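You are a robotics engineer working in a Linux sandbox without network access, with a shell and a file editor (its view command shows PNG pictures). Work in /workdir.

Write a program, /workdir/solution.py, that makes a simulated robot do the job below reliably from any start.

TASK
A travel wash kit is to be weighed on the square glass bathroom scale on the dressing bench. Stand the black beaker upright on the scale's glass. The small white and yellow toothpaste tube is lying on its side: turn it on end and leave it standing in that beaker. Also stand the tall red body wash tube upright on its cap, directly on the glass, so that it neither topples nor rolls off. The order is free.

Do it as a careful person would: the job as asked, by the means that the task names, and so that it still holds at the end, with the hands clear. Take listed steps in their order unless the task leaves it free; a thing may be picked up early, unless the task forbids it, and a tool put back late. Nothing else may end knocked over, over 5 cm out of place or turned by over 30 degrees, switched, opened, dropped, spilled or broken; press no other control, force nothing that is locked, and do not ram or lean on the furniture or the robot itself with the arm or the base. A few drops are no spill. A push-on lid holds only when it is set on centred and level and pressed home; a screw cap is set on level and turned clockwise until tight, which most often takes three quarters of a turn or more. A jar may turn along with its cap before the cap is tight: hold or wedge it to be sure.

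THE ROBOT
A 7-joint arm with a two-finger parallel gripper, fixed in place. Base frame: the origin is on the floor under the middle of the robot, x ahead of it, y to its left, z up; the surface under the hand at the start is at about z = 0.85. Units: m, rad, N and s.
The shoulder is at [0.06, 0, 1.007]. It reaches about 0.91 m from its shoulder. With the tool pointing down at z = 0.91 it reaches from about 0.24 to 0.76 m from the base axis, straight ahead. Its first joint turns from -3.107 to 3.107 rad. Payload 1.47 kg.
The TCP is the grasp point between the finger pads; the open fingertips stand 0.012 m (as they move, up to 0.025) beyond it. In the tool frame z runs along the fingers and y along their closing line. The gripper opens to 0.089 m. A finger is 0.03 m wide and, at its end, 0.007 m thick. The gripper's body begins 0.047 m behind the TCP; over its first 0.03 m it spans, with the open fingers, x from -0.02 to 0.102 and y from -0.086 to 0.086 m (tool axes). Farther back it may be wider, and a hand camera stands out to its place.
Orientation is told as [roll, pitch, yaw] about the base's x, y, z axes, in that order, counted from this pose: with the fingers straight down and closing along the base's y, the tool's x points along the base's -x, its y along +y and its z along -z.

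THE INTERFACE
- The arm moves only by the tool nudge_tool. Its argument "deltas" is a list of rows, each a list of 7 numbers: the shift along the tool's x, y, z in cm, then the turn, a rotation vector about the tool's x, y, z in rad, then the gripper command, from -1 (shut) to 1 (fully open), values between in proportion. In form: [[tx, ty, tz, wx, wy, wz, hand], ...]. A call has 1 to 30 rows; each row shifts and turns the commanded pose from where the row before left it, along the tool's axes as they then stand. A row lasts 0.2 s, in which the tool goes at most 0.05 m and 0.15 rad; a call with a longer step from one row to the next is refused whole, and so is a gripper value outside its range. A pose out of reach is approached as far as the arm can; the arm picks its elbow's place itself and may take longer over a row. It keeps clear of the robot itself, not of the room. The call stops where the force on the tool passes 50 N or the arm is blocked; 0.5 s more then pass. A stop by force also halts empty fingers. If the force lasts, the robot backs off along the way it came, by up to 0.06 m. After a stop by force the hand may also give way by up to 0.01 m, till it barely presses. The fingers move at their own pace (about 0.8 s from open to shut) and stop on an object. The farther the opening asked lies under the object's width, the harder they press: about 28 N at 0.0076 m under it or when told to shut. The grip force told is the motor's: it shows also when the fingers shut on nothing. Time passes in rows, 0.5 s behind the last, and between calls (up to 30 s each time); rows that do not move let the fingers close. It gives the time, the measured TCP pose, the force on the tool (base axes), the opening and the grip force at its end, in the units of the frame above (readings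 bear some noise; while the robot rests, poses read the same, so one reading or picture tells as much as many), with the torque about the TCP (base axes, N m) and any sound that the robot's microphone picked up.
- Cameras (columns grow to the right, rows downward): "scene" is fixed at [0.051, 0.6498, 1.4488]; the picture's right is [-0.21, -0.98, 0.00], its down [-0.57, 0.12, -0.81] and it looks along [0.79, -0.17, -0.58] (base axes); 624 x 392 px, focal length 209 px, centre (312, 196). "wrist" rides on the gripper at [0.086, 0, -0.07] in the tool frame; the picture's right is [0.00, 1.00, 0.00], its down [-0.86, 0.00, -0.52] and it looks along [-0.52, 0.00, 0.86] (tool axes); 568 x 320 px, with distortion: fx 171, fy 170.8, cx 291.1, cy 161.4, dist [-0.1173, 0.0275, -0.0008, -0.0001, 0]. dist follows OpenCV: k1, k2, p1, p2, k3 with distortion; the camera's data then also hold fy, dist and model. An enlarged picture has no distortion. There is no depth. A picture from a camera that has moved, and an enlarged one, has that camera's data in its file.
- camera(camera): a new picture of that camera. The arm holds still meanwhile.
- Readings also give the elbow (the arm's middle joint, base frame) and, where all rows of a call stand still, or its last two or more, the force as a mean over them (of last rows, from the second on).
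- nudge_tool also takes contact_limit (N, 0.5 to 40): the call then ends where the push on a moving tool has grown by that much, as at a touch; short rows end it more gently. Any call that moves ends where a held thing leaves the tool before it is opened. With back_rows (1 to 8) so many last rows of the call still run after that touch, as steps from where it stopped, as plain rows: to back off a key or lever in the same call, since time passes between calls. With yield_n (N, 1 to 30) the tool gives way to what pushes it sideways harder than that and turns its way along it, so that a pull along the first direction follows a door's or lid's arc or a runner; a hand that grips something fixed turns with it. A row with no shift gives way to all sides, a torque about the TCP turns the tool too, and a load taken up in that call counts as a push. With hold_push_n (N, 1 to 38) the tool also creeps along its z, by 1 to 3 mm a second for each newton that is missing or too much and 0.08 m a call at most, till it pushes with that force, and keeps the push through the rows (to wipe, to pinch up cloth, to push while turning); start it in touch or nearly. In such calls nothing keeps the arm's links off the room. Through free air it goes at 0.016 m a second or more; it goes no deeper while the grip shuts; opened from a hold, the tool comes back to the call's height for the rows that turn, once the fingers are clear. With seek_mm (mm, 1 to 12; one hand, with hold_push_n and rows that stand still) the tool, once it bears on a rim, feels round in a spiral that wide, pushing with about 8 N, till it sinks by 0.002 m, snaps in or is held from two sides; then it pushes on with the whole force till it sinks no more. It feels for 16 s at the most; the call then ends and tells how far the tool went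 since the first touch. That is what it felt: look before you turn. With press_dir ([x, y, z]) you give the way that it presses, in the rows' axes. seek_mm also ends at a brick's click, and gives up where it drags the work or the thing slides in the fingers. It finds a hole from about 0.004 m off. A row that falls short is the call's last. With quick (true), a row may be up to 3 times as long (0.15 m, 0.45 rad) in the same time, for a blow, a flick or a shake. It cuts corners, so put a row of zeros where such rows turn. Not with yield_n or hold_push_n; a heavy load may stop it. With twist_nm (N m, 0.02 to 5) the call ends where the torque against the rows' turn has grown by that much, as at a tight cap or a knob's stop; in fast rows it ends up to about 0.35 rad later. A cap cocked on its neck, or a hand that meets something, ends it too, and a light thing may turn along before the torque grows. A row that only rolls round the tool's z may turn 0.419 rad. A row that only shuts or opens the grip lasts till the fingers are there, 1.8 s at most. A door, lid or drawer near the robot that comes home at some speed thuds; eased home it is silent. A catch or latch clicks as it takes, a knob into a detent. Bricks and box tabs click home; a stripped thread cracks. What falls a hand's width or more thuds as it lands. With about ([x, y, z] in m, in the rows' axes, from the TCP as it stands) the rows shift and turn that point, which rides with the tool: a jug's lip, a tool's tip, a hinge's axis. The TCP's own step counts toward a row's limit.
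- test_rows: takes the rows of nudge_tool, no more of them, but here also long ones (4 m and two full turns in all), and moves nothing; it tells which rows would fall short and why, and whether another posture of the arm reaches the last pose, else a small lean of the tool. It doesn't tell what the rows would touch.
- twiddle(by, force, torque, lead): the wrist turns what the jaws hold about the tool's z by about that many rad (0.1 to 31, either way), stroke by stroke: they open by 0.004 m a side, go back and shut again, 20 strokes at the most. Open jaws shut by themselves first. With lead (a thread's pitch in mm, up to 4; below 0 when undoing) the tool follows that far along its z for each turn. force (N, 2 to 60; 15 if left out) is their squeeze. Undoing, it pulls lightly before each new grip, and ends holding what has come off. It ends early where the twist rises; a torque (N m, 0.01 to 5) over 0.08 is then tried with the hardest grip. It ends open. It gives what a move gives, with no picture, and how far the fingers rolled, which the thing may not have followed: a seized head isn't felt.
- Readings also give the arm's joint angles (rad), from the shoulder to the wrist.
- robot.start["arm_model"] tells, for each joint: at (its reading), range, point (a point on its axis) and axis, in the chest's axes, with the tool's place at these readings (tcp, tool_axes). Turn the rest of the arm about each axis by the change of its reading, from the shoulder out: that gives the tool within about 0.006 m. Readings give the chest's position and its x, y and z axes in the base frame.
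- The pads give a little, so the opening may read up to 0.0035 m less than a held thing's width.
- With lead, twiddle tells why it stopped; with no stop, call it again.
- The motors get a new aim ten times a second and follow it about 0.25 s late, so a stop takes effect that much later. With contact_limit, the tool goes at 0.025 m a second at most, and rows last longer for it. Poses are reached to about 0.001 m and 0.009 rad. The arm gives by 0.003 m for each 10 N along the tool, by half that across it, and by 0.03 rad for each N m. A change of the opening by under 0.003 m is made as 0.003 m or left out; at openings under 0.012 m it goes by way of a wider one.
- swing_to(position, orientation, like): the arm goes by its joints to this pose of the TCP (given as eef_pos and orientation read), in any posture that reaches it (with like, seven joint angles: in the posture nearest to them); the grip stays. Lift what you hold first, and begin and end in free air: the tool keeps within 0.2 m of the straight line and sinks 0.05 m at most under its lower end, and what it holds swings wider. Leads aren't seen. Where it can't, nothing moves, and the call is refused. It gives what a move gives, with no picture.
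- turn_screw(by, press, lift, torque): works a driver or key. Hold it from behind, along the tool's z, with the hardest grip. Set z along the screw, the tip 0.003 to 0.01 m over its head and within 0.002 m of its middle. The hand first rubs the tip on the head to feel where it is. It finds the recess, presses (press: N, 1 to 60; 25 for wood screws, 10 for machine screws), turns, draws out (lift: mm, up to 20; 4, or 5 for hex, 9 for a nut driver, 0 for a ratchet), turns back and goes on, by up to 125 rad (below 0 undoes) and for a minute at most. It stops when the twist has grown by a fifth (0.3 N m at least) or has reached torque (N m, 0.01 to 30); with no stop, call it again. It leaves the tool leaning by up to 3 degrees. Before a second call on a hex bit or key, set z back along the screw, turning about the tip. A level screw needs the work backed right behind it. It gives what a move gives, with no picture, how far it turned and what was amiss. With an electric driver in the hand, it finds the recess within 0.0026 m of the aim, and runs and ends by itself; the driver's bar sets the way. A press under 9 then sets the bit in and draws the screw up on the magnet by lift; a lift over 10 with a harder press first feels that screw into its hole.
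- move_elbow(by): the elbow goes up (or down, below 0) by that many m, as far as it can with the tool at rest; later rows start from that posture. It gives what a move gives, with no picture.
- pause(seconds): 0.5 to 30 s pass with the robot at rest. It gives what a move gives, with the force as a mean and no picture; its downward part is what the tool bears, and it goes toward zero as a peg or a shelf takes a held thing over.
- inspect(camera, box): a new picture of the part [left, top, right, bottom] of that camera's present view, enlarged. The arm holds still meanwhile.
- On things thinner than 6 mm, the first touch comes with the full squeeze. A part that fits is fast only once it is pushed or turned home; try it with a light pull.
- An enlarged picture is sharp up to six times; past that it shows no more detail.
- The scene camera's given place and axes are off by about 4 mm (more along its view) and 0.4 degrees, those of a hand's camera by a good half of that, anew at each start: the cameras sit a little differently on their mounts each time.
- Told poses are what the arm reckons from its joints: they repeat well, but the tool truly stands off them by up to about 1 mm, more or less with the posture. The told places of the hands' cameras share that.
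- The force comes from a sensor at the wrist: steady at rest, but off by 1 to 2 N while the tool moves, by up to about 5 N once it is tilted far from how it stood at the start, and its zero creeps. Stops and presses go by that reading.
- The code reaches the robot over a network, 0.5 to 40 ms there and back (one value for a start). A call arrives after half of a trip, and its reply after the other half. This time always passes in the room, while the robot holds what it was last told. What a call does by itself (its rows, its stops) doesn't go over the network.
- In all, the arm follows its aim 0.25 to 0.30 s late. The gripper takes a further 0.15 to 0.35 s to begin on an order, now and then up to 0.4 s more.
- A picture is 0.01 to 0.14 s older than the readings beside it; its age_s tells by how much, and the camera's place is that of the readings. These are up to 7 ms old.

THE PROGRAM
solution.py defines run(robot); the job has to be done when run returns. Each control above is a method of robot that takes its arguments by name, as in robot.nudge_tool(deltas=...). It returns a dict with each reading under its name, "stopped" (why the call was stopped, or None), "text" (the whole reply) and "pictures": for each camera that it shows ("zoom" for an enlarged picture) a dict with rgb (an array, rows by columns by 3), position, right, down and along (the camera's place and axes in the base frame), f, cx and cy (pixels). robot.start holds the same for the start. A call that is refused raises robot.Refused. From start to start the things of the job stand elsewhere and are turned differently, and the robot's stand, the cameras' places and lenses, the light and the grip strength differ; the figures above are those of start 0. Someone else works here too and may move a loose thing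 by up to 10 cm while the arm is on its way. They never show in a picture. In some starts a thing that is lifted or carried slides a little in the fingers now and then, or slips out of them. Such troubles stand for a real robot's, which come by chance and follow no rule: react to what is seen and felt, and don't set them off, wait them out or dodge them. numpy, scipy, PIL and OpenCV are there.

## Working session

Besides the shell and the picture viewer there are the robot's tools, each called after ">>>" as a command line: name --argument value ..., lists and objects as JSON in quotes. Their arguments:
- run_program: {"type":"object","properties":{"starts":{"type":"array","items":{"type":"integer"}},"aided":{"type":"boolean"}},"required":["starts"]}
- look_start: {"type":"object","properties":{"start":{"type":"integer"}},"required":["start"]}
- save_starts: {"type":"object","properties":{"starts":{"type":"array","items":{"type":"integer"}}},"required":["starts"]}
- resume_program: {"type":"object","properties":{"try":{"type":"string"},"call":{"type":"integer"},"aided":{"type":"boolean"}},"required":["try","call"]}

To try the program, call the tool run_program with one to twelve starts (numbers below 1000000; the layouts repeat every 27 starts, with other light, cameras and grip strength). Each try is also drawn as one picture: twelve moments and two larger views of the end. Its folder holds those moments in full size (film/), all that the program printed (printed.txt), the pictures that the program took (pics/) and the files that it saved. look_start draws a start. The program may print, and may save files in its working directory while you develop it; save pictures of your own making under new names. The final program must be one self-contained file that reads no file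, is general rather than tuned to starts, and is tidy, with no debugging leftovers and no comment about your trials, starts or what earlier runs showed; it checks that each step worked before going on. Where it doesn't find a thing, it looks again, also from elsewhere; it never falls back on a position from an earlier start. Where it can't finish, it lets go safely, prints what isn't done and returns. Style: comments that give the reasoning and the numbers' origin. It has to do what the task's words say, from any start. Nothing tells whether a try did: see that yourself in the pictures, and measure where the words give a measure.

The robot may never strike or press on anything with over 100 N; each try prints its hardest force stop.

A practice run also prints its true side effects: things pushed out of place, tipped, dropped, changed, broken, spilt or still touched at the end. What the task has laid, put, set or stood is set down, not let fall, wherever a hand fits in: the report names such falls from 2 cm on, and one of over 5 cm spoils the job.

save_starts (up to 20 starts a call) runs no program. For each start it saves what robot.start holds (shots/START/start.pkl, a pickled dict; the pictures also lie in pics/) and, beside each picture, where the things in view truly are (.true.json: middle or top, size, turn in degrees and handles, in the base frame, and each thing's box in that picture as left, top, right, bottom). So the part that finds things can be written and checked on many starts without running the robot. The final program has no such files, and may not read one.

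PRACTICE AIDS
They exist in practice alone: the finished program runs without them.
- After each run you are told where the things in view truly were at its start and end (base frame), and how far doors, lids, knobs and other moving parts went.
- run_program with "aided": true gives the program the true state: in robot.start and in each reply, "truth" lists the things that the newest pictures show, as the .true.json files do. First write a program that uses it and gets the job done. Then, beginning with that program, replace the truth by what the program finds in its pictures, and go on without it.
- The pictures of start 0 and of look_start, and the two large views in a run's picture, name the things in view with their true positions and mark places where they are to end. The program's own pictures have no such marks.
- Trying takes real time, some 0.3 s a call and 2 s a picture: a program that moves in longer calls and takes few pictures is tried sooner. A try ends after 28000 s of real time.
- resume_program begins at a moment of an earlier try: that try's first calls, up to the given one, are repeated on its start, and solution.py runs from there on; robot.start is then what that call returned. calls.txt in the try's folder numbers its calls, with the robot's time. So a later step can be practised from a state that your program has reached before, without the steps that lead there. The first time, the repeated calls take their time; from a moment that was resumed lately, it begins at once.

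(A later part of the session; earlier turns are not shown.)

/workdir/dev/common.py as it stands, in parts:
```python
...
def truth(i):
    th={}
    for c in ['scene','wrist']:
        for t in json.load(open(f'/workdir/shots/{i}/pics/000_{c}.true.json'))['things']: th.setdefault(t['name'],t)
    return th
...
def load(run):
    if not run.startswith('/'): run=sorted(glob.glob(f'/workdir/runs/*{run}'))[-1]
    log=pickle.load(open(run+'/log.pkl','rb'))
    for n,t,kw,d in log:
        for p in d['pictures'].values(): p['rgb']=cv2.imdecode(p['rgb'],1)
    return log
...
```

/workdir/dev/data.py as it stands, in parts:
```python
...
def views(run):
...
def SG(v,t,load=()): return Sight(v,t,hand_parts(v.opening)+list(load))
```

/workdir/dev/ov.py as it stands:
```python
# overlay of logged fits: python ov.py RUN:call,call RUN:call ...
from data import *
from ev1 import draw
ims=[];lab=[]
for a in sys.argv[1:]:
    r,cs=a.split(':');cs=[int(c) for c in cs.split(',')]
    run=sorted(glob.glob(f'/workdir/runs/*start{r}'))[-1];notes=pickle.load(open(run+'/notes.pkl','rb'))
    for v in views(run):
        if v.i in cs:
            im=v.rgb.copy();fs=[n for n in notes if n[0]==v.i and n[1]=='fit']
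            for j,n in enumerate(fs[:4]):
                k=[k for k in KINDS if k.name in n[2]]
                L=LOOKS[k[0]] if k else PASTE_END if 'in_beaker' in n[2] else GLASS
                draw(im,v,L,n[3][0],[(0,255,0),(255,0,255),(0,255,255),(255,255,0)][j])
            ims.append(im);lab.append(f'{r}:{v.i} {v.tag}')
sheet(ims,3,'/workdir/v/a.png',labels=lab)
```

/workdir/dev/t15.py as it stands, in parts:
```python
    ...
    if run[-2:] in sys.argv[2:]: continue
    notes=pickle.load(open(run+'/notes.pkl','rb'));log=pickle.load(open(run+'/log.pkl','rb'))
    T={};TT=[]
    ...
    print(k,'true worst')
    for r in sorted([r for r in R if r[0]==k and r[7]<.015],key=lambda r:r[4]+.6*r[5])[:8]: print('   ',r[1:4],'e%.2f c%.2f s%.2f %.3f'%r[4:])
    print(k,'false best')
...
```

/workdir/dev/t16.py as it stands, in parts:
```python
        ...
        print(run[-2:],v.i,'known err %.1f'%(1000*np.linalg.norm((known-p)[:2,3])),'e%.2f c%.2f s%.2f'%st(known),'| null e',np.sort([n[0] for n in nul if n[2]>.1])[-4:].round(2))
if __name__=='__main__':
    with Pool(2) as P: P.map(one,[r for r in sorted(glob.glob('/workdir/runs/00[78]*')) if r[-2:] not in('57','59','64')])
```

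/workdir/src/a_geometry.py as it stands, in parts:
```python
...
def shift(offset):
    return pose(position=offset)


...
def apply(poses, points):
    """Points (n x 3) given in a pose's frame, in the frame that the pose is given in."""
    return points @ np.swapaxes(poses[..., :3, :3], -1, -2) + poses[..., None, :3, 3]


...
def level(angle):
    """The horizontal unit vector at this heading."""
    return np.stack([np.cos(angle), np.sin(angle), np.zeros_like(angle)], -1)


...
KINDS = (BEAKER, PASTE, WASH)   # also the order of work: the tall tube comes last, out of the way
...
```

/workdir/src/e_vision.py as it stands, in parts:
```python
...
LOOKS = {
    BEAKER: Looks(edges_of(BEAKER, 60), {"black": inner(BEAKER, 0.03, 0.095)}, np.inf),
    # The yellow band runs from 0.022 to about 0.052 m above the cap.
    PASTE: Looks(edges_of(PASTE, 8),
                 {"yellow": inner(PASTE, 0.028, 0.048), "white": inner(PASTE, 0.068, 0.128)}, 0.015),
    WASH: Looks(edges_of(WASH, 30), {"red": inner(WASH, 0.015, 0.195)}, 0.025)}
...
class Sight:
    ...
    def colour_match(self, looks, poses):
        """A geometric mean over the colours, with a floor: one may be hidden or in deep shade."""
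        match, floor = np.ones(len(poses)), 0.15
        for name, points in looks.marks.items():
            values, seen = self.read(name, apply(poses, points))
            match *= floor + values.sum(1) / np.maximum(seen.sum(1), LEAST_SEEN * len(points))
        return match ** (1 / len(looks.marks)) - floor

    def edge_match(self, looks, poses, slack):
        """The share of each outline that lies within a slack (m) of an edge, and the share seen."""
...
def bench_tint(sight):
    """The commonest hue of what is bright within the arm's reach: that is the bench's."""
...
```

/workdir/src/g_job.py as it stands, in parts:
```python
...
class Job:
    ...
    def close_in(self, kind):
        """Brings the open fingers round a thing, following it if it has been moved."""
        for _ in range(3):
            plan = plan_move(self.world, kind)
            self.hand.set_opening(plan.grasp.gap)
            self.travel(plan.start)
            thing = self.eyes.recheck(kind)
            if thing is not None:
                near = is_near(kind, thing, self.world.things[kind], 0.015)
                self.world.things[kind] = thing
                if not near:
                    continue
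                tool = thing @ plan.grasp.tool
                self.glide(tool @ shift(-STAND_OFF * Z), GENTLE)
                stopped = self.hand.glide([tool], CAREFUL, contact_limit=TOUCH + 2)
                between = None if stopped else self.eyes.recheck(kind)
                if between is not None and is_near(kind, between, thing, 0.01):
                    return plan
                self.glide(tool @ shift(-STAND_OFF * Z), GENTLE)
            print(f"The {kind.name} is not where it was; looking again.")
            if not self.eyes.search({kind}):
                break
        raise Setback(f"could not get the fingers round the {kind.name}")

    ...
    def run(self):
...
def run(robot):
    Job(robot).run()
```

>>> run_program --starts '[68,69,70,71,72,74,75,76,77,78,79,80]' --aided true

```text
start 68: the program ran to its end; ended at 282 s after 181 calls; force stops 0; side effects: none; picture: runs/009_start68/film.png
truly, at the start (base frame, m): beaker middle [0.796, -0.119, 0.898], turned -148.0 degrees; bathroom scale middle [0.407, 0.17, 0.862], turned -136.0 degrees; toothpaste tube middle [0.718, 0.015, 0.864], turned 105.0 degrees; body wash tube middle [0.216, 0.525, 0.952], turned -16.0 degrees
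truly, at the end (base frame, m): beaker middle [0.46, 0.114, 0.923], turned -4.0 degrees; bathroom scale middle [0.407, 0.17, 0.862], turned -136.0 degrees; toothpaste tube middle [0.463, 0.11, 0.947], turned 120.0 degrees; body wash tube middle [0.356, 0.22, 0.977], turned -60.0 degrees; body wash flip cap middle [0.356, 0.22, 0.878], turned to -0.0 degrees (shut 0.0, open 130.0); brooch middle [0.498, 0.368, 0.858], turned -135.0 degrees
truly, parts that move: toothpaste flip cap turns from 0 (shut) to 130 (open) degrees: 0 at the start, 0 to 0 on the way, -0 at the end; make-up mirror glass turns from 0 (shut) to 40 (open) degrees: 0 at the start, 0 to 0 on the way, 0 at the end; make-up mirror button slides from 0 (shut) to 3 (open) mm: -0 at the start, -0 to -0 on the way, -0 at the end; ultrasonic cleaner start button slides from 0 (shut) to 3 (open) mm: -0 at the start, -0 to -0 on the way, -0 at the end; ultrasonic cleaner lid turns from 0 (shut) to 95 (open) degrees: -0 at the start, -0 to -0 on the way, -0 at the end; steriliser lid turns from 0 (shut) to 98 (open) degrees: -0 at the start, -0 to -0 on the way, -0 at the end; body wash flip cap turns from 0 (shut) to 130 (open) degrees: -0 at the start, -0 to -0 on the way, -0 at the end; steriliser start button slides from 0 (shut) to 3 (open) mm: -0 at the start, -0 to -0 on the way, -0 at the end
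Passing over a lookout: no clear way for the arm.
Passing over a lookout: no clear way for the arm.
  [20] stopped in row 7: the held thing left the tool; the commanded pose is now the measured one
Setback: the beaker has slipped in the fingers.
  [64] stopped in row 10: the held thing left the tool; the commanded pose is now the measured on
  [66] stopped in row 3: the held thing left the tool; the commanded pose is now the measured one
Setback: the beaker has slipped in the fingers.
The toothpaste tube is not where it was; looking again.
Done: the beaker stands on the scale's glass.
Done: the toothpaste tube stands in the beaker on the scale.
Done: the body wash tube stands on the scale's glass.
real 534s

start 69: the program ran to its end; ended at 131 s after 85 calls; force stops 0; side effects: none; picture: runs/009_start69/film.png
truly, at the start (base frame, m): beaker middle [0.754, 0.004, 0.898], turned -40.0 degrees; bathroom scale middle [0.491, 0.209, 0.862], turned -135.0 degrees; toothpaste tube middle [0.717, -0.112, 0.864], turned 17.0 degrees; body wash tube middle [0.243, 0.561, 0.952], turned 71.0 degrees; brooch middle [0.534, 0.404, 0.858], turned -135.0 degrees; bangle middle [0.5, 0.469, 0.86], turned -135.0 degrees; soaking beaker middle [0.445, 0.552, 0.893], turned -135.0 degrees; trinket dish middle [0.52, 0.449, 0.857], turned -45.0 degrees; cleaning tablet middle [0.35, 0.555, 0.853], turned -135.0 degrees; signet ring middle [0.566, 0.431, 0.858], turned -135.0 degrees; body wash flip cap middle [0.243, 0.561, 0.853], turned to -0.0 degrees (shut 0.0, open 130.0); cleaning tablet middle [0.333, 0.583, 0.853], turned -135.0 degrees
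truly, at the end (base frame, m): beaker middle [0.543, 0.157, 0.923], turned -25.0 degrees; bathroom scale middle [0.491, 0.209, 0.862], turned -135.0 degrees; toothpaste tube middle [0.544, 0.151, 0.947], turned 105.0 degrees; body wash tube middle [0.486, 0.315, 0.977], turned 30.0 degrees; toothpaste flip cap middle [0.543, 0.156, 0.882], turned to -0.0 degrees (shut 0.0, open 130.0)
truly, parts that move: body wash flip cap turns from 0 (shut) to 130 (open) degrees: -0 at the start, -0 to -0 on the way, -0 at the end; toothpaste flip cap turns from 0 (shut) to 130 (open) degrees: 0 at the start, 0 to 0 on the way, -0 at the end; teeth drawer slides from 0 (shut) to 380 (open) mm: 0 at the start, 0 to 0 on the way, 0 at the end; make-up drawer slides from 0 (shut) to 380 (open) mm: 0 at the start, 0 to 0 on the way, 0 at the end; ultrasonic cleaner start button slides from 0 (shut) to 3 (open) mm: -0 at the start, -0 to -0 on the way, -0 at the end; roller heater switch turns from -10 (shut) to 10 (open) degrees: -10 at the start, -10 to -10 on the way, -10 at the end; wax warmer dial turns from -60 (shut) to 60 (open) degrees: -60 at the start, -60 to -60 on the way, -60 at the end
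Done: the beaker stands on the scale's glass.
Done: the toothpaste tube stands in the beaker on the scale.
Done: the body wash tube stands on the scale's glass.
real 268s

start 70: the program ran to its end; ended at 324 s after 219 calls; force stops 0; side effects: none; picture: runs/009_start70/film.png
truly, at the start (base frame, m): beaker middle [0.677, 0.037, 0.898], turned 167.0 degrees; bathroom scale middle [0.456, 0.173, 0.862], turned -135.0 degrees; toothpaste tube middle [0.795, -0.254, 0.864], turned -58.0 degrees; body wash tube middle [0.114, 0.517, 0.952], turned 149.0 degrees
truly, at the end (base frame, m): beaker middle [0.507, 0.125, 0.923], turned -179.0 degrees; bathroom scale middle [0.456, 0.173, 0.862], turned -135.0 degrees; toothpaste tube middle [0.507, 0.123, 0.947], turned 90.0 degrees; body wash tube middle [0.456, 0.277, 0.977], turned 106.0 degrees
truly, parts that move: ultrasonic cleaner start button slides from 0 (shut) to 3 (open) mm: -0 at the start, -0 to -0 on the way, -0 at the end; ultrasonic cleaner lid turns from 0 (shut) to 95 (open) degrees: -0 at the start, -0 to -0 on the way, -0 at the end; steriliser start button slides from 0 (shut) to 3 (open) mm: -0 at the start, -0 to -0 on the way, -0 at the end; steriliser lid turns from 0 (shut) to 98 (open) degrees: -0 at the start, -0 to -0 on the way, -0 at the end; toothpaste flip cap turns from 0 (shut) to 130 (open) degrees: 0 at the start, 0 to 0 on the way, -0 at the end; make-up mirror glass turns from 0 (shut) to 40 (open) degrees: 0 at the start, 0 to 0 on the way, 0 at the end; make-up mirror button slides from 0 (shut) to 3 (open) mm: -0 at the start, -0 to -0 on the way, -0 at the end; body wash flip cap turns from 0 (shut) to 130 (open) degrees: -0 at the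 start, -0 to -0 on the way, -0 at the end
  [48] stopped in row 7: the held thing left the tool; the commanded pose is now the measured one
Setback: the toothpaste tube has slipped in the fingers.
  [71] stopped in row 8: the held thing left the tool; the commanded pose is now the measured one
Setback: the toothpaste tube has slipped in the fingers.
  [97] stopped in row 20: the held thing left the tool; the commanded pose is now the measured on
  [100] out of reach, approached as far as the arm can: row 3 (row 3: the arm is stretched; short 
Setback: the toothpaste tube has slipped in the fingers.
  [157] stopped in row 8: the held thing left the tool; the commanded pose is now the measured one
Setback: the toothpaste tube has slipped in the fingers.
  [184] stopped in row 10: the held thing left the tool; the commanded pose is now the measured on
Setback: the toothpaste tube has slipped in the fingers.
Done: the beaker stands on the scale's glass.
Done: the toothpaste tube stands in the beaker on the scale.
Done: the body wash tube stands on the scale's glass.
real 621s

start 71: the program ran to its end; ended at 125 s after 78 calls; force stops 0; side effects: none; picture: runs/009_start71/film.png
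truly, at the start (base frame, m): beaker middle [0.768, -0.188, 0.898], turned 61.0 degrees; bathroom scale middle [0.449, 0.197, 0.862], turned 34.0 degrees; toothpaste tube middle [0.77, 0.013, 0.864], turned 3.0 degrees; body wash tube middle [0.226, 0.431, 0.952], turned 42.0 degrees; body wash flip cap middle [0.226, 0.431, 0.853], turned to -0.0 degrees (shut 0.0, open 130.0); soaking beaker middle [0.481, 0.516, 0.893], turned -135.0 degrees; cleaning tablet middle [0.385, 0.52, 0.853], turned -135.0 degrees; bangle middle [0.535, 0.433, 0.86], turned -135.0 degrees; brooch middle [0.569, 0.368, 0.858], turned -135.0 degrees; trinket dish middle [0.555, 0.414, 0.857], turned -45.0 degrees; cleaning tablet middle [0.368, 0.548, 0.853], turned -135.0 degrees; cleaning tablet middle [0.34, 0.565, 0.853], turned -135.0 degrees; signet ring middle [0.601, 0.396, 0.858], turned -135.0 degrees; mouth guard middle [0.424, 0.591, 0.855], turned -75.0 degrees; small heated roller middle [0.354, 0.629, 0.88], turned -135.0 degrees
truly, at the end (base frame, m): beaker middle [0.484, 0.194, 0.923], turned 150.0 degrees; bathroom scale middle [0.449, 0.197, 0.862], turned 34.0 degrees; toothpaste tube middle [0.484, 0.189, 0.947], turned 122.0 degrees; body wash tube middle [0.381, 0.245, 0.977], turned 15.0 degrees; body wash flip cap middle [0.381, 0.245, 0.878], turned to -0.0 degrees (shut 0.0, open 130.0)
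truly, parts that move: body wash flip cap turns from 0 (shut) to 130 (open) degrees: -0 at the start, -0 to -0 on the way, -0 at the end; toothpaste flip cap turns from 0 (shut) to 130 (open) degrees: 0 at the start, 0 to 0 on the way, -0 at the end; make-up mirror glass turns from 0 (shut) to 40 (open) degrees: 0 at the start, 0 to 0 on the way, 0 at the end; teeth drawer slides from 0 (shut) to 380 (open) mm: 0 at the start, 0 to 0 on the way, 0 at the end; make-up drawer slides from 0 (shut) to 380 (open) mm: 0 at the start, 0 to 0 on the way, 0 at the end; ultrasonic cleaner start button slides from 0 (shut) to 3 (open) mm: -0 at the start, -0 to -0 on the way, -0 at the end
Done: the beaker stands on the scale's glass.
Done: the toothpaste tube stands in the beaker on the scale.
Done: the body wash tube stands on the scale's glass.
real 259s

start 72: the program ran to its end; ended at 121 s after 78 calls; force stops 0; side effects: none; picture: runs/009_start72/film.png
truly, at the start (base frame, m): beaker middle [0.54, -0.012, 0.898], turned -146.0 degrees; bathroom scale middle [0.424, 0.219, 0.862], turned -41.0 degrees; toothpaste tube middle [0.799, -0.164, 0.864], turned -10.0 degrees; body wash tube middle [0.264, 0.357, 0.952], turned -100.0 degrees
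truly, at the end (base frame, m): beaker middle [0.482, 0.172, 0.923], turned -117.0 degrees; bathroom scale middle [0.424, 0.219, 0.862], turned -41.0 degrees; toothpaste tube middle [0.483, 0.169, 0.947], turned 120.0 degrees; body wash tube middle [0.366, 0.268, 0.977], turned -120.0 degrees; toothpaste flip cap middle [0.48, 0.174, 0.882], turned to -0.0 degrees (shut 0.0, open 130.0); body wash flip cap middle [0.366, 0.268, 0.878], turned to -0.0 degrees (shut 0.0, open 130.0)
truly, parts that move: toothpaste flip cap turns from 0 (shut) to 130 (open) degrees: 0 at the start, 0 to 0 on the way, -0 at the end; body wash flip cap turns from 0 (shut) to 130 (open) degrees: -0 at the start, -0 to -0 on the way, -0 at the end; make-up mirror button slides from 0 (shut) to 3 (open) mm: -0 at the start, -0 to -0 on the way, -0 at the end; make-up mirror glass turns from 0 (shut) to 40 (open) degrees: 0 at the start, 0 to 0 on the way, 0 at the end; ultrasonic cleaner start button slides from 0 (shut) to 3 (open) mm: -0 at the start, -0 to -0 on the way, -0 at the end
Done: the beaker stands on the scale's glass.
Done: the toothpaste tube stands in the beaker on the scale.
Done: the body wash tube stands on the scale's glass.
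real 245s

start 74: the program ran to its end; ended at 501 s after 372 calls; force stops 0; side effects: none; picture: runs/009_start74/film.png
truly, at the start (base frame, m): beaker middle [0.832, -0.108, 0.898], turned 69.0 degrees; bathroom scale middle [0.454, 0.124, 0.862], turned 39.0 degrees; toothpaste tube middle [0.805, -0.288, 0.864], turned -17.0 degrees; body wash tube middle [0.351, 0.402, 0.952], turned 110.0 degrees; body wash flip cap middle [0.351, 0.402, 0.853], turned to -0.0 degrees (shut 0.0, open 130.0)
truly, at the end (base frame, m): beaker middle [0.559, 0.116, 0.923], turned 19.0 degrees; bathroom scale middle [0.454, 0.124, 0.862], turned 39.0 degrees; toothpaste tube middle [0.561, 0.113, 0.947], turned -75.0 degrees; body wash tube middle [0.403, 0.182, 0.977], turned 90.0 degrees; body wash flip cap middle [0.403, 0.182, 0.878], turned to -0.0 degrees (shut 0.0, open 130.0)
truly, parts that move: body wash flip cap turns from 0 (shut) to 130 (open) degrees: -0 at the start, -0 to -0 on the way, -0 at the end; toothpaste flip cap turns from 0 (shut) to 130 (open) degrees: 0 at the start, 0 to 0 on the way, -0 at the end; make-up mirror glass turns from 0 (shut) to 40 (open) degrees: 0 at the start, 0 to 0 on the way, 0 at the end; make-up mirror button slides from 0 (shut) to 3 (open) mm: -0 at the start, -0 to -0 on the way, -0 at the end; steriliser lid turns from 0 (shut) to 98 (open) degrees: -0 at the start, -0 to -0 on the way, -0 at the end; ultrasonic cleaner lid turns from 0 (shut) to 95 (open) degrees: -0 at the start, -0 to -0 on the way, -0 at the end; ultrasonic cleaner start button slides from 0 (shut) to 3 (open) mm: -0 at the start, -0 to -0 on the way, -0 at the end; steriliser start button slides from 0 (shut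) to 3 (open) mm: -0 at the start, -0 to -0 on the way, -0 at the end
The beaker is not where it was; looking again.
The beaker is not where it was; looking again.
The beaker is not where it was; looking again.
Setback: could not get the fingers round the beaker.
The beaker is not where it was; looking again.
The beaker is not where it was; looking again.
The beaker is not where it was; looking again.
Setback: could not get the fingers round the beaker.
The beaker is not where it was; looking again.
The beaker is not where it was; looking again.
The beaker is not where it was; looking again.
Setback: could not get the fingers round the beaker.
The toothpaste tube is not where it was; looking again.
  [180] stopped in row 18: the held thing left the tool; the commanded pose is now the measured on
Setback: the toothpaste tube has slipped in the fingers.
  [219] stopped in row 8: the held thing left the tool; the commanded pose is now the measured one
Setback: the toothpaste tube has slipped in the fingers.
  [252] stopped in row 10: the held thing left the tool; the commanded pose is now the measured on
Setback: the toothpaste tube has slipped in the fingers.
  [269] stopped in row 1: the held thing left the tool; the commanded pose is now the measured one
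Setback: the fingers shut beside the toothpaste tube.
Setback: the fingers shut beside the toothpaste tube.
  [336] stopped in row 9: the held thing left the tool; the commanded pose is now the measured one
Setback: the toothpaste tube has slipped in the fingers.
Done: the beaker stands on the scale's glass.
Done: the toothpaste tube stands in the beaker on the scale.
Done: the body wash tube stands on the scale's glass.
real 977s

start 75: the program ran to its end; ended at 159 s after 101 calls; force stops 0; side effects: none; picture: runs/009_start75/film.png
truly, at the start (base frame, m): beaker middle [0.622, -0.144, 0.898], turned 5.0 degrees; bathroom scale middle [0.44, 0.149, 0.862], turned -140.0 degrees; toothpaste tube middle [0.721, -0.108, 0.864], turned 127.0 degrees; body wash tube middle [0.273, 0.471, 0.952], turned 85.0 degrees; toothpaste flip cap middle [0.683, -0.056, 0.866], turned to 0.0 degrees (shut 0.0, open 130.0)
truly, at the end (base frame, m): beaker middle [0.485, 0.09, 0.923], turned 35.0 degrees; bathroom scale middle [0.44, 0.149, 0.862], turned -140.0 degrees; toothpaste tube middle [0.483, 0.091, 0.947], turned -75.0 degrees; body wash tube middle [0.449, 0.251, 0.977], turned 45.0 degrees; body wash flip cap middle [0.449, 0.251, 0.878], turned to -0.0 degrees (shut 0.0, open 130.0)
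truly, parts that move: toothpaste flip cap turns from 0 (shut) to 130 (open) degrees: 0 at the start, 0 to 0 on the way, -0 at the end; steriliser start button slides from 0 (shut) to 3 (open) mm: -0 at the start, -0 to -0 on the way, -0 at the end; ultrasonic cleaner start button slides from 0 (shut) to 3 (open) mm: -0 at the start, -0 to -0 on the way, -0 at the end; make-up mirror button slides from 0 (shut) to 3 (open) mm: -0 at the start, -0 to -0 on the way, -0 at the end; body wash flip cap turns from 0 (shut) to 130 (open) degrees: -0 at the start, -0 to -0 on the way, -0 at the end; roller heater switch turns from -10 (shut) to 10 (open) degrees: -10 at the start, -10 to -10 on the way, -10 at the end
Done: the beaker stands on the scale's glass.
Done: the toothpaste tube stands in the beaker on the scale.
Done: the body wash tube stands on the scale's glass.
real 334s

start 76: the program ran to its end; ended at 147 s after 97 calls; force stops 0; side effects: none; picture: runs/009_start76/film.png
truly, at the start (base frame, m): beaker middle [0.612, 0.019, 0.898], turned 129.0 degrees; bathroom scale middle [0.491, 0.209, 0.862], turned -135.0 degrees; toothpaste tube middle [0.826, -0.013, 0.864], turned -45.0 degrees; body wash tube middle [0.356, 0.393, 0.952], turned 160.0 degrees; body wash flip cap middle [0.356, 0.393, 0.853], turned to -0.0 degrees (shut 0.0, open 130.0)
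truly, at the end (base frame, m): beaker middle [0.544, 0.155, 0.923], turned 143.0 degrees; bathroom scale middle [0.491, 0.209, 0.862], turned -135.0 degrees; toothpaste tube middle [0.546, 0.148, 0.947], turned 90.0 degrees; body wash tube middle [0.491, 0.317, 0.977], turned 150.0 degrees; body wash flip cap middle [0.491, 0.317, 0.878], turned to -0.0 degrees (shut 0.0, open 130.0); soaking beaker middle [0.445, 0.552, 0.893], turned -135.0 degrees
truly, parts that move: body wash flip cap turns from 0 (shut) to 130 (open) degrees: -0 at the start, -0 to -0 on the way, -0 at the end; toothpaste flip cap turns from 0 (shut) to 130 (open) degrees: 0 at the start, 0 to 0 on the way, -0 at the end; steriliser start button slides from 0 (shut) to 3 (open) mm: -0 at the start, -0 to -0 on the way, -0 at the end; ultrasonic cleaner start button slides from 0 (shut) to 3 (open) mm: -0 at the start, -0 to -0 on the way, -0 at the end; roller heater switch turns from -10 (shut) to 10 (open) degrees: -10 at the start, -10 to -10 on the way, -10 at the end
  [37] stopped in row 8: the held thing left the tool; the commanded pose is now the measured one
Setback: the toothpaste tube has slipped in the fingers.
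Done: the beaker stands on the scale's glass.
Done: the toothpaste tube stands in the beaker on the scale.
Done: the body wash tube stands on the scale's glass.
real 306s

start 77: the program ran to its end; ended at 172 s after 111 calls; force stops 0; side effects: none; picture: runs/009_start77/film.png
truly, at the start (base frame, m): beaker middle [0.339, 0.273, 0.898], turned -152.0 degrees; bathroom scale middle [0.186, 0.397, 0.862], turned -132.0 degrees; toothpaste tube middle [0.653, 0.042, 0.864], turned 126.0 degrees; body wash tube middle [-0.015, 0.619, 0.952], turned 101.0 degrees; body wash flip cap middle [-0.015, 0.619, 0.853], turned to -0.0 degrees (shut 0.0, open 130.0); brooch middle [0.286, 0.581, 0.858], turned -135.0 degrees; bangle middle [0.252, 0.646, 0.86], turned -135.0 degrees; trinket dish middle [0.272, 0.626, 0.857], turned -45.0 degrees; soaking beaker middle [0.198, 0.728, 0.893], turned -135.0 degrees; signet ring middle [0.318, 0.608, 0.858], turned -135.0 degrees; cleaning tablet middle [0.103, 0.732, 0.853], turned -135.0 degrees; cleaning tablet middle [0.086, 0.76, 0.853], turned -135.0 degrees
truly, at the end (base frame, m): beaker middle [0.241, 0.347, 0.923], turned -136.0 degrees; bathroom scale middle [0.186, 0.397, 0.862], turned -132.0 degrees; toothpaste tube middle [0.247, 0.342, 0.947], turned 150.0 degrees; body wash tube middle [0.125, 0.444, 0.977], turned 91.0 degrees; body wash flip cap middle [0.125, 0.444, 0.878], turned to -0.0 degrees (shut 0.0, open 130.0); brooch middle [0.286, 0.581, 0.858], turned -135.0 degrees
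truly, parts that move: body wash flip cap turns from 0 (shut) to 130 (open) degrees: -0 at the start, -0 to -0 on the way, -0 at the end; toothpaste flip cap turns from 0 (shut) to 130 (open) degrees: 0 at the start, 0 to 0 on the way, -0 at the end; make-up mirror glass turns from 0 (shut) to 40 (open) degrees: 0 at the start, 0 to 0 on the way, 0 at the end; make-up mirror button slides from 0 (shut) to 3 (open) mm: -0 at the start, -0 to -0 on the way, -0 at the end; steriliser start button slides from 0 (shut) to 3 (open) mm: -0 at the start, -0 to -0 on the way, -0 at the end; ultrasonic cleaner start button slides from 0 (shut) to 3 (open) mm: -0 at the start, -0 to -0 on the way, -0 at the end
Done: the beaker stands on the scale's glass.
Done: the toothpaste tube stands in the beaker on the scale.
Done: the body wash tube stands on the scale's glass.
real 357s

start 78: the program ran to its end; ended at 148 s after 94 calls; force stops 0; side effects: none; picture: runs/009_start78/film.png
truly, at the start (base frame, m): beaker middle [0.344, -0.612, 0.898], turned 85.0 degrees; bathroom scale middle [0.343, -0.177, 0.862], turned -179.0 degrees; toothpaste tube middle [0.293, -0.404, 0.864], turned 148.0 degrees; body wash tube middle [0.295, 0.098, 0.952], turned -4.0 degrees; toothpaste flip cap middle [0.238, -0.37, 0.866], turned to 0.0 degrees (shut 0.0, open 130.0)
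truly, at the end (base frame, m): beaker middle [0.344, -0.252, 0.923], turned -155.0 degrees; bathroom scale middle [0.343, -0.177, 0.862], turned -179.0 degrees; toothpaste tube middle [0.341, -0.259, 0.947], turned 60.0 degrees; body wash tube middle [0.417, -0.1, 0.977], turned -45.0 degrees; body wash flip cap middle [0.417, -0.1, 0.878], turned to -0.0 degrees (shut 0.0, open 130.0); comb middle [0.57, -0.265, 0.852], turned -92.0 degrees
truly, parts that move: toothpaste flip cap turns from 0 (shut) to 130 (open) degrees: 0 at the start, 0 to 0 on the way, -0 at the end; ultrasonic cleaner start button slides from 0 (shut) to 3 (open) mm: -0 at the start, -0 to -0 on the way, -0 at the end; steriliser start button slides from 0 (shut) to 3 (open) mm: -0 at the start, -0 to -0 on the way, -0 at the end; make-up mirror button slides from 0 (shut) to 3 (open) mm: -0 at the start, -0 to -0 on the way, -0 at the end; ultrasonic cleaner lid turns from 0 (shut) to 95 (open) degrees: -0 at the start, -0 to -0 on the way, -0 at the end; steriliser lid turns from 0 (shut) to 98 (open) degrees: -0 at the start, -0 to -0 on the way, -0 at the end; body wash flip cap turns from 0 (shut) to 130 (open) degrees: -0 at the start, -0 to -0 on the way, -0 at the end
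Done: the beaker stands on the scale's glass.
Done: the toothpaste tube stands in the beaker on the scale.
Done: the body wash tube stands on the scale's glass.
real 313s

start 79: the program ran to its end; ended at 265 s after 183 calls; force stops 0; side effects: none; picture: runs/009_start79/film.png
truly, at the start (base frame, m): beaker middle [0.704, 0.031, 0.898], turned 96.0 degrees; bathroom scale middle [0.527, 0.173, 0.862], turned -135.0 degrees; toothpaste tube middle [0.808, -0.182, 0.864], turned -154.0 degrees; body wash tube middle [0.248, 0.494, 0.952], turned -87.0 degrees
truly, at the end (base frame, m): beaker middle [0.584, 0.121, 0.923], turned 91.0 degrees; bathroom scale middle [0.527, 0.173, 0.862], turned -135.0 degrees; toothpaste tube middle [0.585, 0.121, 0.947], turned -46.0 degrees; body wash tube middle [0.523, 0.276, 0.977], turned -120.0 degrees
truly, parts that move: body wash flip cap turns from 0 (shut) to 130 (open) degrees: -0 at the start, -0 to -0 on the way, -0 at the end; toothpaste flip cap turns from 0 (shut) to 130 (open) degrees: 0 at the start, 0 to 0 on the way, -0 at the end; make-up mirror glass turns from 0 (shut) to 40 (open) degrees: 0 at the start, 0 to 0 on the way, 0 at the end; ultrasonic cleaner start button slides from 0 (shut) to 3 (open) mm: -0 at the start, -0 to -0 on the way, -0 at the end; roller heater switch turns from -10 (shut) to 10 (open) degrees: -10 at the start, -10 to -10 on the way, -10 at the end; ultrasonic cleaner lid turns from 0 (shut) to 95 (open) degrees: -0 at the start, -0 to -0 on the way, -0 at the end
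The beaker is not where it was; looking again.
  [59] stopped in row 5: the held thing left the tool; the commanded pose is now the measured one
Setback: the toothpaste tube has slipped in the fingers.
Setback: no clear way on with the toothpaste tube.
Done: the beaker stands on the scale's glass.
Done: the toothpaste tube stands in the beaker on the scale.
Done: the body wash tube stands on the scale's glass.
real 524s

start 80: the program ran to its end; ended at 220 s after 151 calls; force stops 0; side effects: none; picture: runs/009_start80/film.png
truly, at the start (base frame, m): beaker middle [0.33, -0.407, 0.898], turned -135.0 degrees; bathroom scale middle [0.395, -0.2, 0.862], turned 180.0 degrees; toothpaste tube middle [0.487, -0.652, 0.864], turned -104.0 degrees; body wash tube middle [0.365, 0.222, 0.952], turned -175.0 degrees; brooch middle [0.563, -0.092, 0.858], turned 180.0 degrees
truly, at the end (base frame, m): beaker middle [0.393, -0.27, 0.923], turned -122.0 degrees; bathroom scale middle [0.395, -0.2, 0.862], turned 180.0 degrees; toothpaste tube middle [0.393, -0.269, 0.947], turned 60.0 degrees; body wash tube middle [0.47, -0.123, 0.977], turned 135.0 degrees; body wash flip cap middle [0.47, -0.123, 0.878], turned to -0.0 degrees (shut 0.0, open 130.0); comb middle [0.57, -0.265, 0.852], turned -92.0 degrees; brooch middle [0.563, -0.092, 0.858], turned 180.0 degrees
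truly, parts that move: body wash flip cap turns from 0 (shut) to 130 (open) degrees: -0 at the start, -0 to -0 on the way, -0 at the end; ultrasonic cleaner start button slides from 0 (shut) to 3 (open) mm: -0 at the start, -0 to -0 on the way, -0 at the end; toothpaste flip cap turns from 0 (shut) to 130 (open) degrees: 0 at the start, 0 to 0 on the way, -0 at the end; steriliser start button slides from 0 (shut) to 3 (open) mm: -0 at the start, -0 to -0 on the way, -0 at the end; ultrasonic cleaner lid turns from 0 (shut) to 95 (open) degrees: -0 at the start, -0 to -0 on the way, -0 at the end; steriliser lid turns from 0 (shut) to 98 (open) degrees: -0 at the start, -0 to -0 on the way, -0 at the end; roller heater switch turns from -10 (shut) to 10 (open) degrees: -10 at the start, -10 to -10 on the way, -10 at the end; make-up mirror glass turns from 0 (shut) to 40 (open) degrees: 0 at the start, 0 to 0 on the way, 0 at the end
The beaker is not where it was; looking again.
Done: the beaker stands on the scale's glass.
Done: the toothpaste tube stands in the beaker on the scale.
Done: the body wash tube stands on the scale's glass.
real 448s
```

```bash
cd /workdir/dev && python notes.py start74 8 24 | cut -c1-150 | grep -v "fit find" ; python ov.py 74:12,13,14,15,16,17,18,19,20
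```

```text
8 swing_to t13 [ 0.797 -0.077  0.995] op 0.0888 F [1.3 1.3 0.1] 
9 inspect recheck beaker [234, 58, 345, 198]
      fit recheck beaker [ 0.832 -0.108  0.85 ] up e0.84 c0.84 s1.00 err [ 0. -0. -1.]
     recheck beaker -> [ 0.832 -0.108  0.85 ]
10 nudge_tool t14 [ 0.799 -0.074  0.996] op 0.0888 F [1.2 1.3 0.1] 
11 nudge_tool t18 [ 0.833 -0.108  0.929] op 0.0888 F [1.2 1.4 0. ] 
12 inspect recheck beaker [193, 56, 387, 308]
      fit recheck beaker [ 0.83  -0.105  0.85 ] up e0.41 c0.82 s1.00 err [-2.  3. -1.]
     recheck beaker -> None
13 nudge_tool t20 [ 0.799 -0.075  0.994] op 0.0888 F [ 1.2  1.2 -0.1] 
14 camera search 
15 inspect find beaker [229, 46, 350, 197]
     find beaker -> [ 0.833 -0.109  0.85 ]
    search -> ['beaker'] (array([0.208, 0.209]), 45)
16 swing_to t23 [ 0.8   -0.077  0.995] op 0.0888 F [1.1 1.4 0.1] 
17 inspect recheck beaker [236, 53, 344, 193]
      fit recheck beaker [ 0.833 -0.109  0.85 ] up e0.83 c0.84 s1.00 err [ 1. -1. -1.]
     recheck beaker -> [ 0.833 -0.109  0.85 ]
18 nudge_tool t24 [ 0.799 -0.075  0.995] op 0.0888 F [1.  1.6 0. ] 
19 nudge_tool t28 [ 0.832 -0.109  0.93 ] op 0.0888 F [1.1 1.3 0.1] 
20 inspect recheck beaker [198, 49, 378, 294]
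      fit recheck beaker [ 0.83  -0.105  0.85 ] up e0.42 c0.80 s1.00 err [-2.  3. -1.]
     recheck beaker -> None
21 nudge_tool t30 [ 0.798 -0.076  0.994] op 0.0888 F [ 1.3  1.5 -0.3] 
22 camera search 
23 inspect find beaker [230, 46, 351, 197]
     find beaker -> [ 0.833 -0.108  0.85 ]
    search -> ['beaker'] (array([0.208, 0.209]), 45)
24 swing_to t33 [ 0.799 -0.076  0.994] op 0.0888 F [ 1.3  1.5 -0.2] 
```

View /workdir/v/a.png

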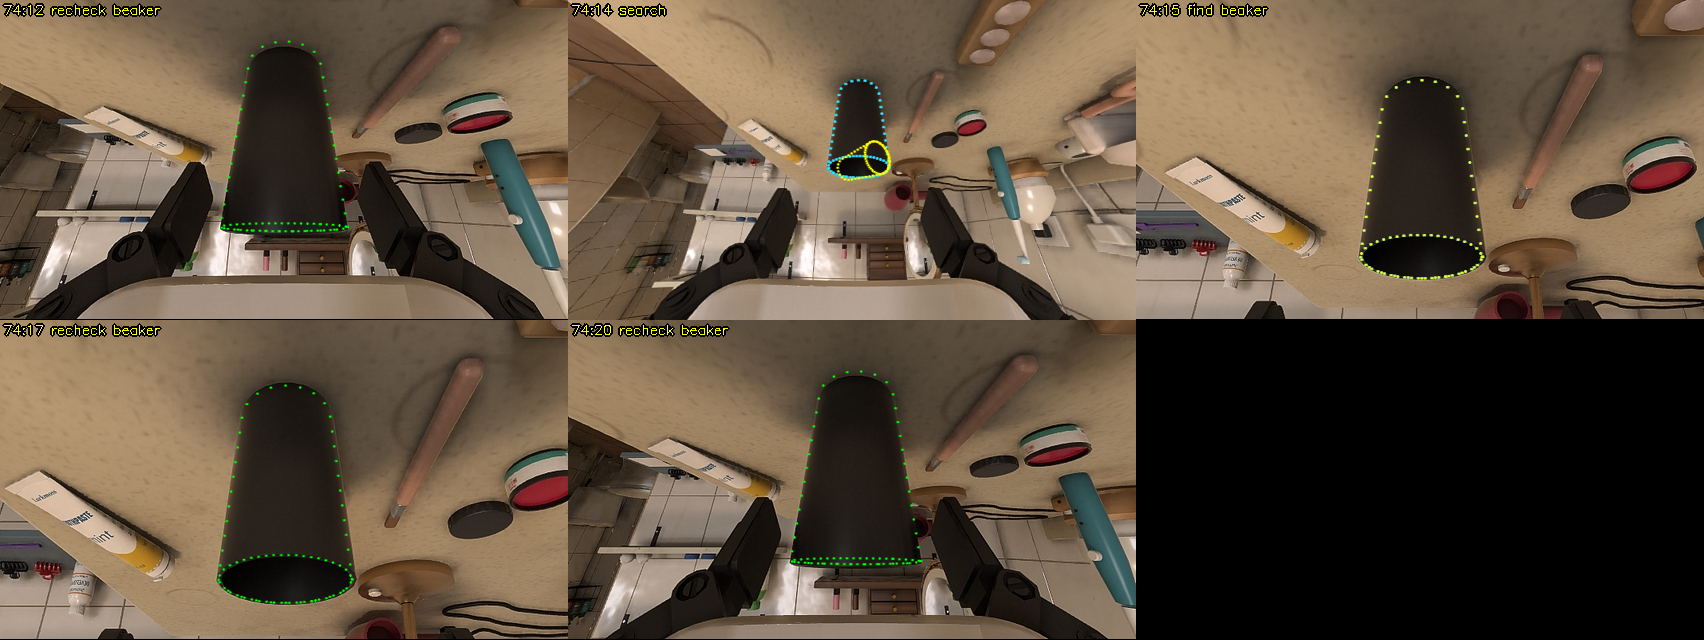

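```bash
cd /workdir/dev && cat > t17.py <<'EOF'
# no-fit test at a known pose, between the fingers
from data import *
from multiprocessing import Pool
def one(run):
    notes=pickle.load(open(run+'/notes.pkl','rb'));out=[];log=pickle.load(open(run+'/log.pkl','rb'))
    vs=list(views(run));tint=bench_tint(SG(vs[0],(0,0)));cnt={}
    for v in vs:
        if not v.tag.startswith('recheck') or 'contact_limit' not in log[v.i-1][2]: continue
        k=[k for k in KINDS if k.name in v.tag][0]
        cnt[k]=cnt.get(k,0)+1
        if cnt[k]>4: continue
        t=v.seen_truth.get(k.name) or v.truth.get(k.name)
        known=[n[3] for n in notes if n[1]=='recheck' and n[0]<v.i and k.name in n[2] and n[3] is not None][-1]
        s=SG(v,tint)
        def st(q):
            (e,),(se,)=s.edge_match(LOOKS[k],q[None],SL);return e*max(se,.4)/max(se,1e-3),s.colour_match(LOOKS[k],q[None])[0],se
        nul={d:[st(shift(d*level(a))@known) for a in np.arange(8)*np.pi/4] for d in (.02,.04,.07)}
        out.append((k.name[:4],run[-2:],v.i,np.linalg.norm((apply(known,k.middle)[0]-t['centre'])[:2]),st(known),nul))
    return out
SL=float(sys.argv[1])
if __name__=='__main__':
    with Pool(2) as P: R=sum(P.map(one,[r for r in sorted(glob.glob('/workdir/runs/00[789]*')) if r[-2:] not in('57','62','67','73')]),[])
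    for k in('beak','toot','body'):
        Q=[r for r in R if r[0]==k];print(k,len(Q))
        for r in sorted(Q,key=lambda r:r[4][0])[:7]: print('  ',r[1:3],'err %.3f'%r[3],'e%.2f c%.2f s%.2f'%r[4])
        for d in (.02,.04,.07):
            N=np.array([n for r in Q for n in r[5][d] if n[2]>.1]);print('   null',d,np.percentile(N[:,0],[50,90,99,100]).round(2))
EOF
python t17.py 0.004; python t17.py 0.003
```

```text
beak 34
   ('65', 14) err 0.052 e0.21 c0.36 s0.70
   ('74', 44) err 0.001 e0.53 c0.80 s1.00
   ('74', 28) err 0.001 e0.58 c0.79 s1.00
   ('74', 20) err 0.001 e0.58 c0.79 s1.00
   ('74', 12) err 0.000 e0.59 c0.80 s1.00
   ('65', 57) err 0.001 e0.68 c0.71 s0.72
   ('68', 37) err 0.000 e0.69 c0.93 s1.00
   null 0.02 [0.24 0.37 0.51 0.64]
   null 0.04 [0.16 0.31 0.4  0.6 ]
   null 0.07 [0.18 0.35 0.53 0.74]
toot 52
   ('68', 115) err 0.067 e0.10 c0.00 s1.00
   ('74', 168) err 0.050 e0.25 c0.07 s1.00
   ('79', 129) err 0.001 e0.80 c0.86 s1.00
   ('63', 73) err 0.002 e0.82 c0.92 s1.00
   ('65', 142) err 0.001 e0.84 c0.70 s1.00
   ('63', 46) err 0.002 e0.84 c0.94 s1.00
   ('63', 105) err 0.002 e0.85 c0.94 s1.00
   null 0.02 [0.28 0.58 0.73 0.82]
   null 0.04 [0.29 0.46 0.62 0.68]
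   null 0.07 [0.17 0.41 0.61 0.66]
body 24
   ('65', 168) err 0.002 e0.81 c0.69 s0.75
   ('71', 61) err 0.004 e0.86 c0.70 s0.71
   ('84', 61) err 0.001 e0.86 c0.63 s0.71
   ('56', 210) err 0.003 e0.86 c0.85 s0.78
   ('72', 61) err 0.004 e0.87 c0.71 s0.75
   ('61', 61) err 0.003 e0.87 c0.71 s0.81
   ('63', 128) err 0.003 e0.88 c0.66 s0.73
   null 0.02 [0.32 0.64 0.85 0.87]
   null 0.04 [0.22 0.48 0.82 0.85]
   null 0.07 [0.2  0.4  0.61 0.71]
beak 34
   ('65', 14) err 0.052 e0.18 c0.36 s0.70
   ('74', 44) err 0.001 e0.48 c0.80 s1.00
   ('74', 28) err 0.001 e0.54 c0.79 s1.00
   ('74', 20) err 0.001 e0.54 c0.79 s1.00
   ('74', 12) err 0.000 e0.55 c0.80 s1.00
   ('65', 57) err 0.001 e0.68 c0.71 s0.72
   ('68', 37) err 0.000 e0.69 c0.93 s1.00
   null 0.02 [0.21 0.33 0.47 0.59]
   null 0.04 [0.14 0.27 0.37 0.54]
   null 0.07 [0.16 0.3  0.48 0.66]
toot 52
   ('68', 115) err 0.067 e0.09 c0.00 s1.00
   ('74', 168) err 0.050 e0.19 c0.07 s1.00
   ('79', 129) err 0.001 e0.82 c0.86 s1.00
   ('63', 73) err 0.002 e0.84 c0.92 s1.00
   ('65', 86) err 0.001 e0.85 c0.66 s1.00
   ('65', 142) err 0.001 e0.85 c0.70 s1.00
   ('63', 105) err 0.002 e0.86 c0.94 s1.00
   null 0.02 [0.25 0.52 0.7  0.75]
   null 0.04 [0.26 0.41 0.59 0.61]
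   null 0.07 [0.15 0.37 0.5  0.59]
body 24
   ('65', 168) err 0.002 e0.78 c0.69 s0.75
   ('56', 210) err 0.003 e0.81 c0.85 s0.78
   ('61', 61) err 0.003 e0.81 c0.71 s0.81
   ('84', 61) err 0.001 e0.81 c0.63 s0.71
   ('63', 128) err 0.003 e0.82 c0.66 s0.73
   ('71', 61) err 0.004 e0.82 c0.70 s0.71
   ('72', 61) err 0.004 e0.83 c0.71 s0.75
   null 0.02 [0.27 0.55 0.8  0.81]
   null 0.04 [0.19 0.41 0.74 0.81]
   null 0.07 [0.17 0.35 0.53 0.64]
```

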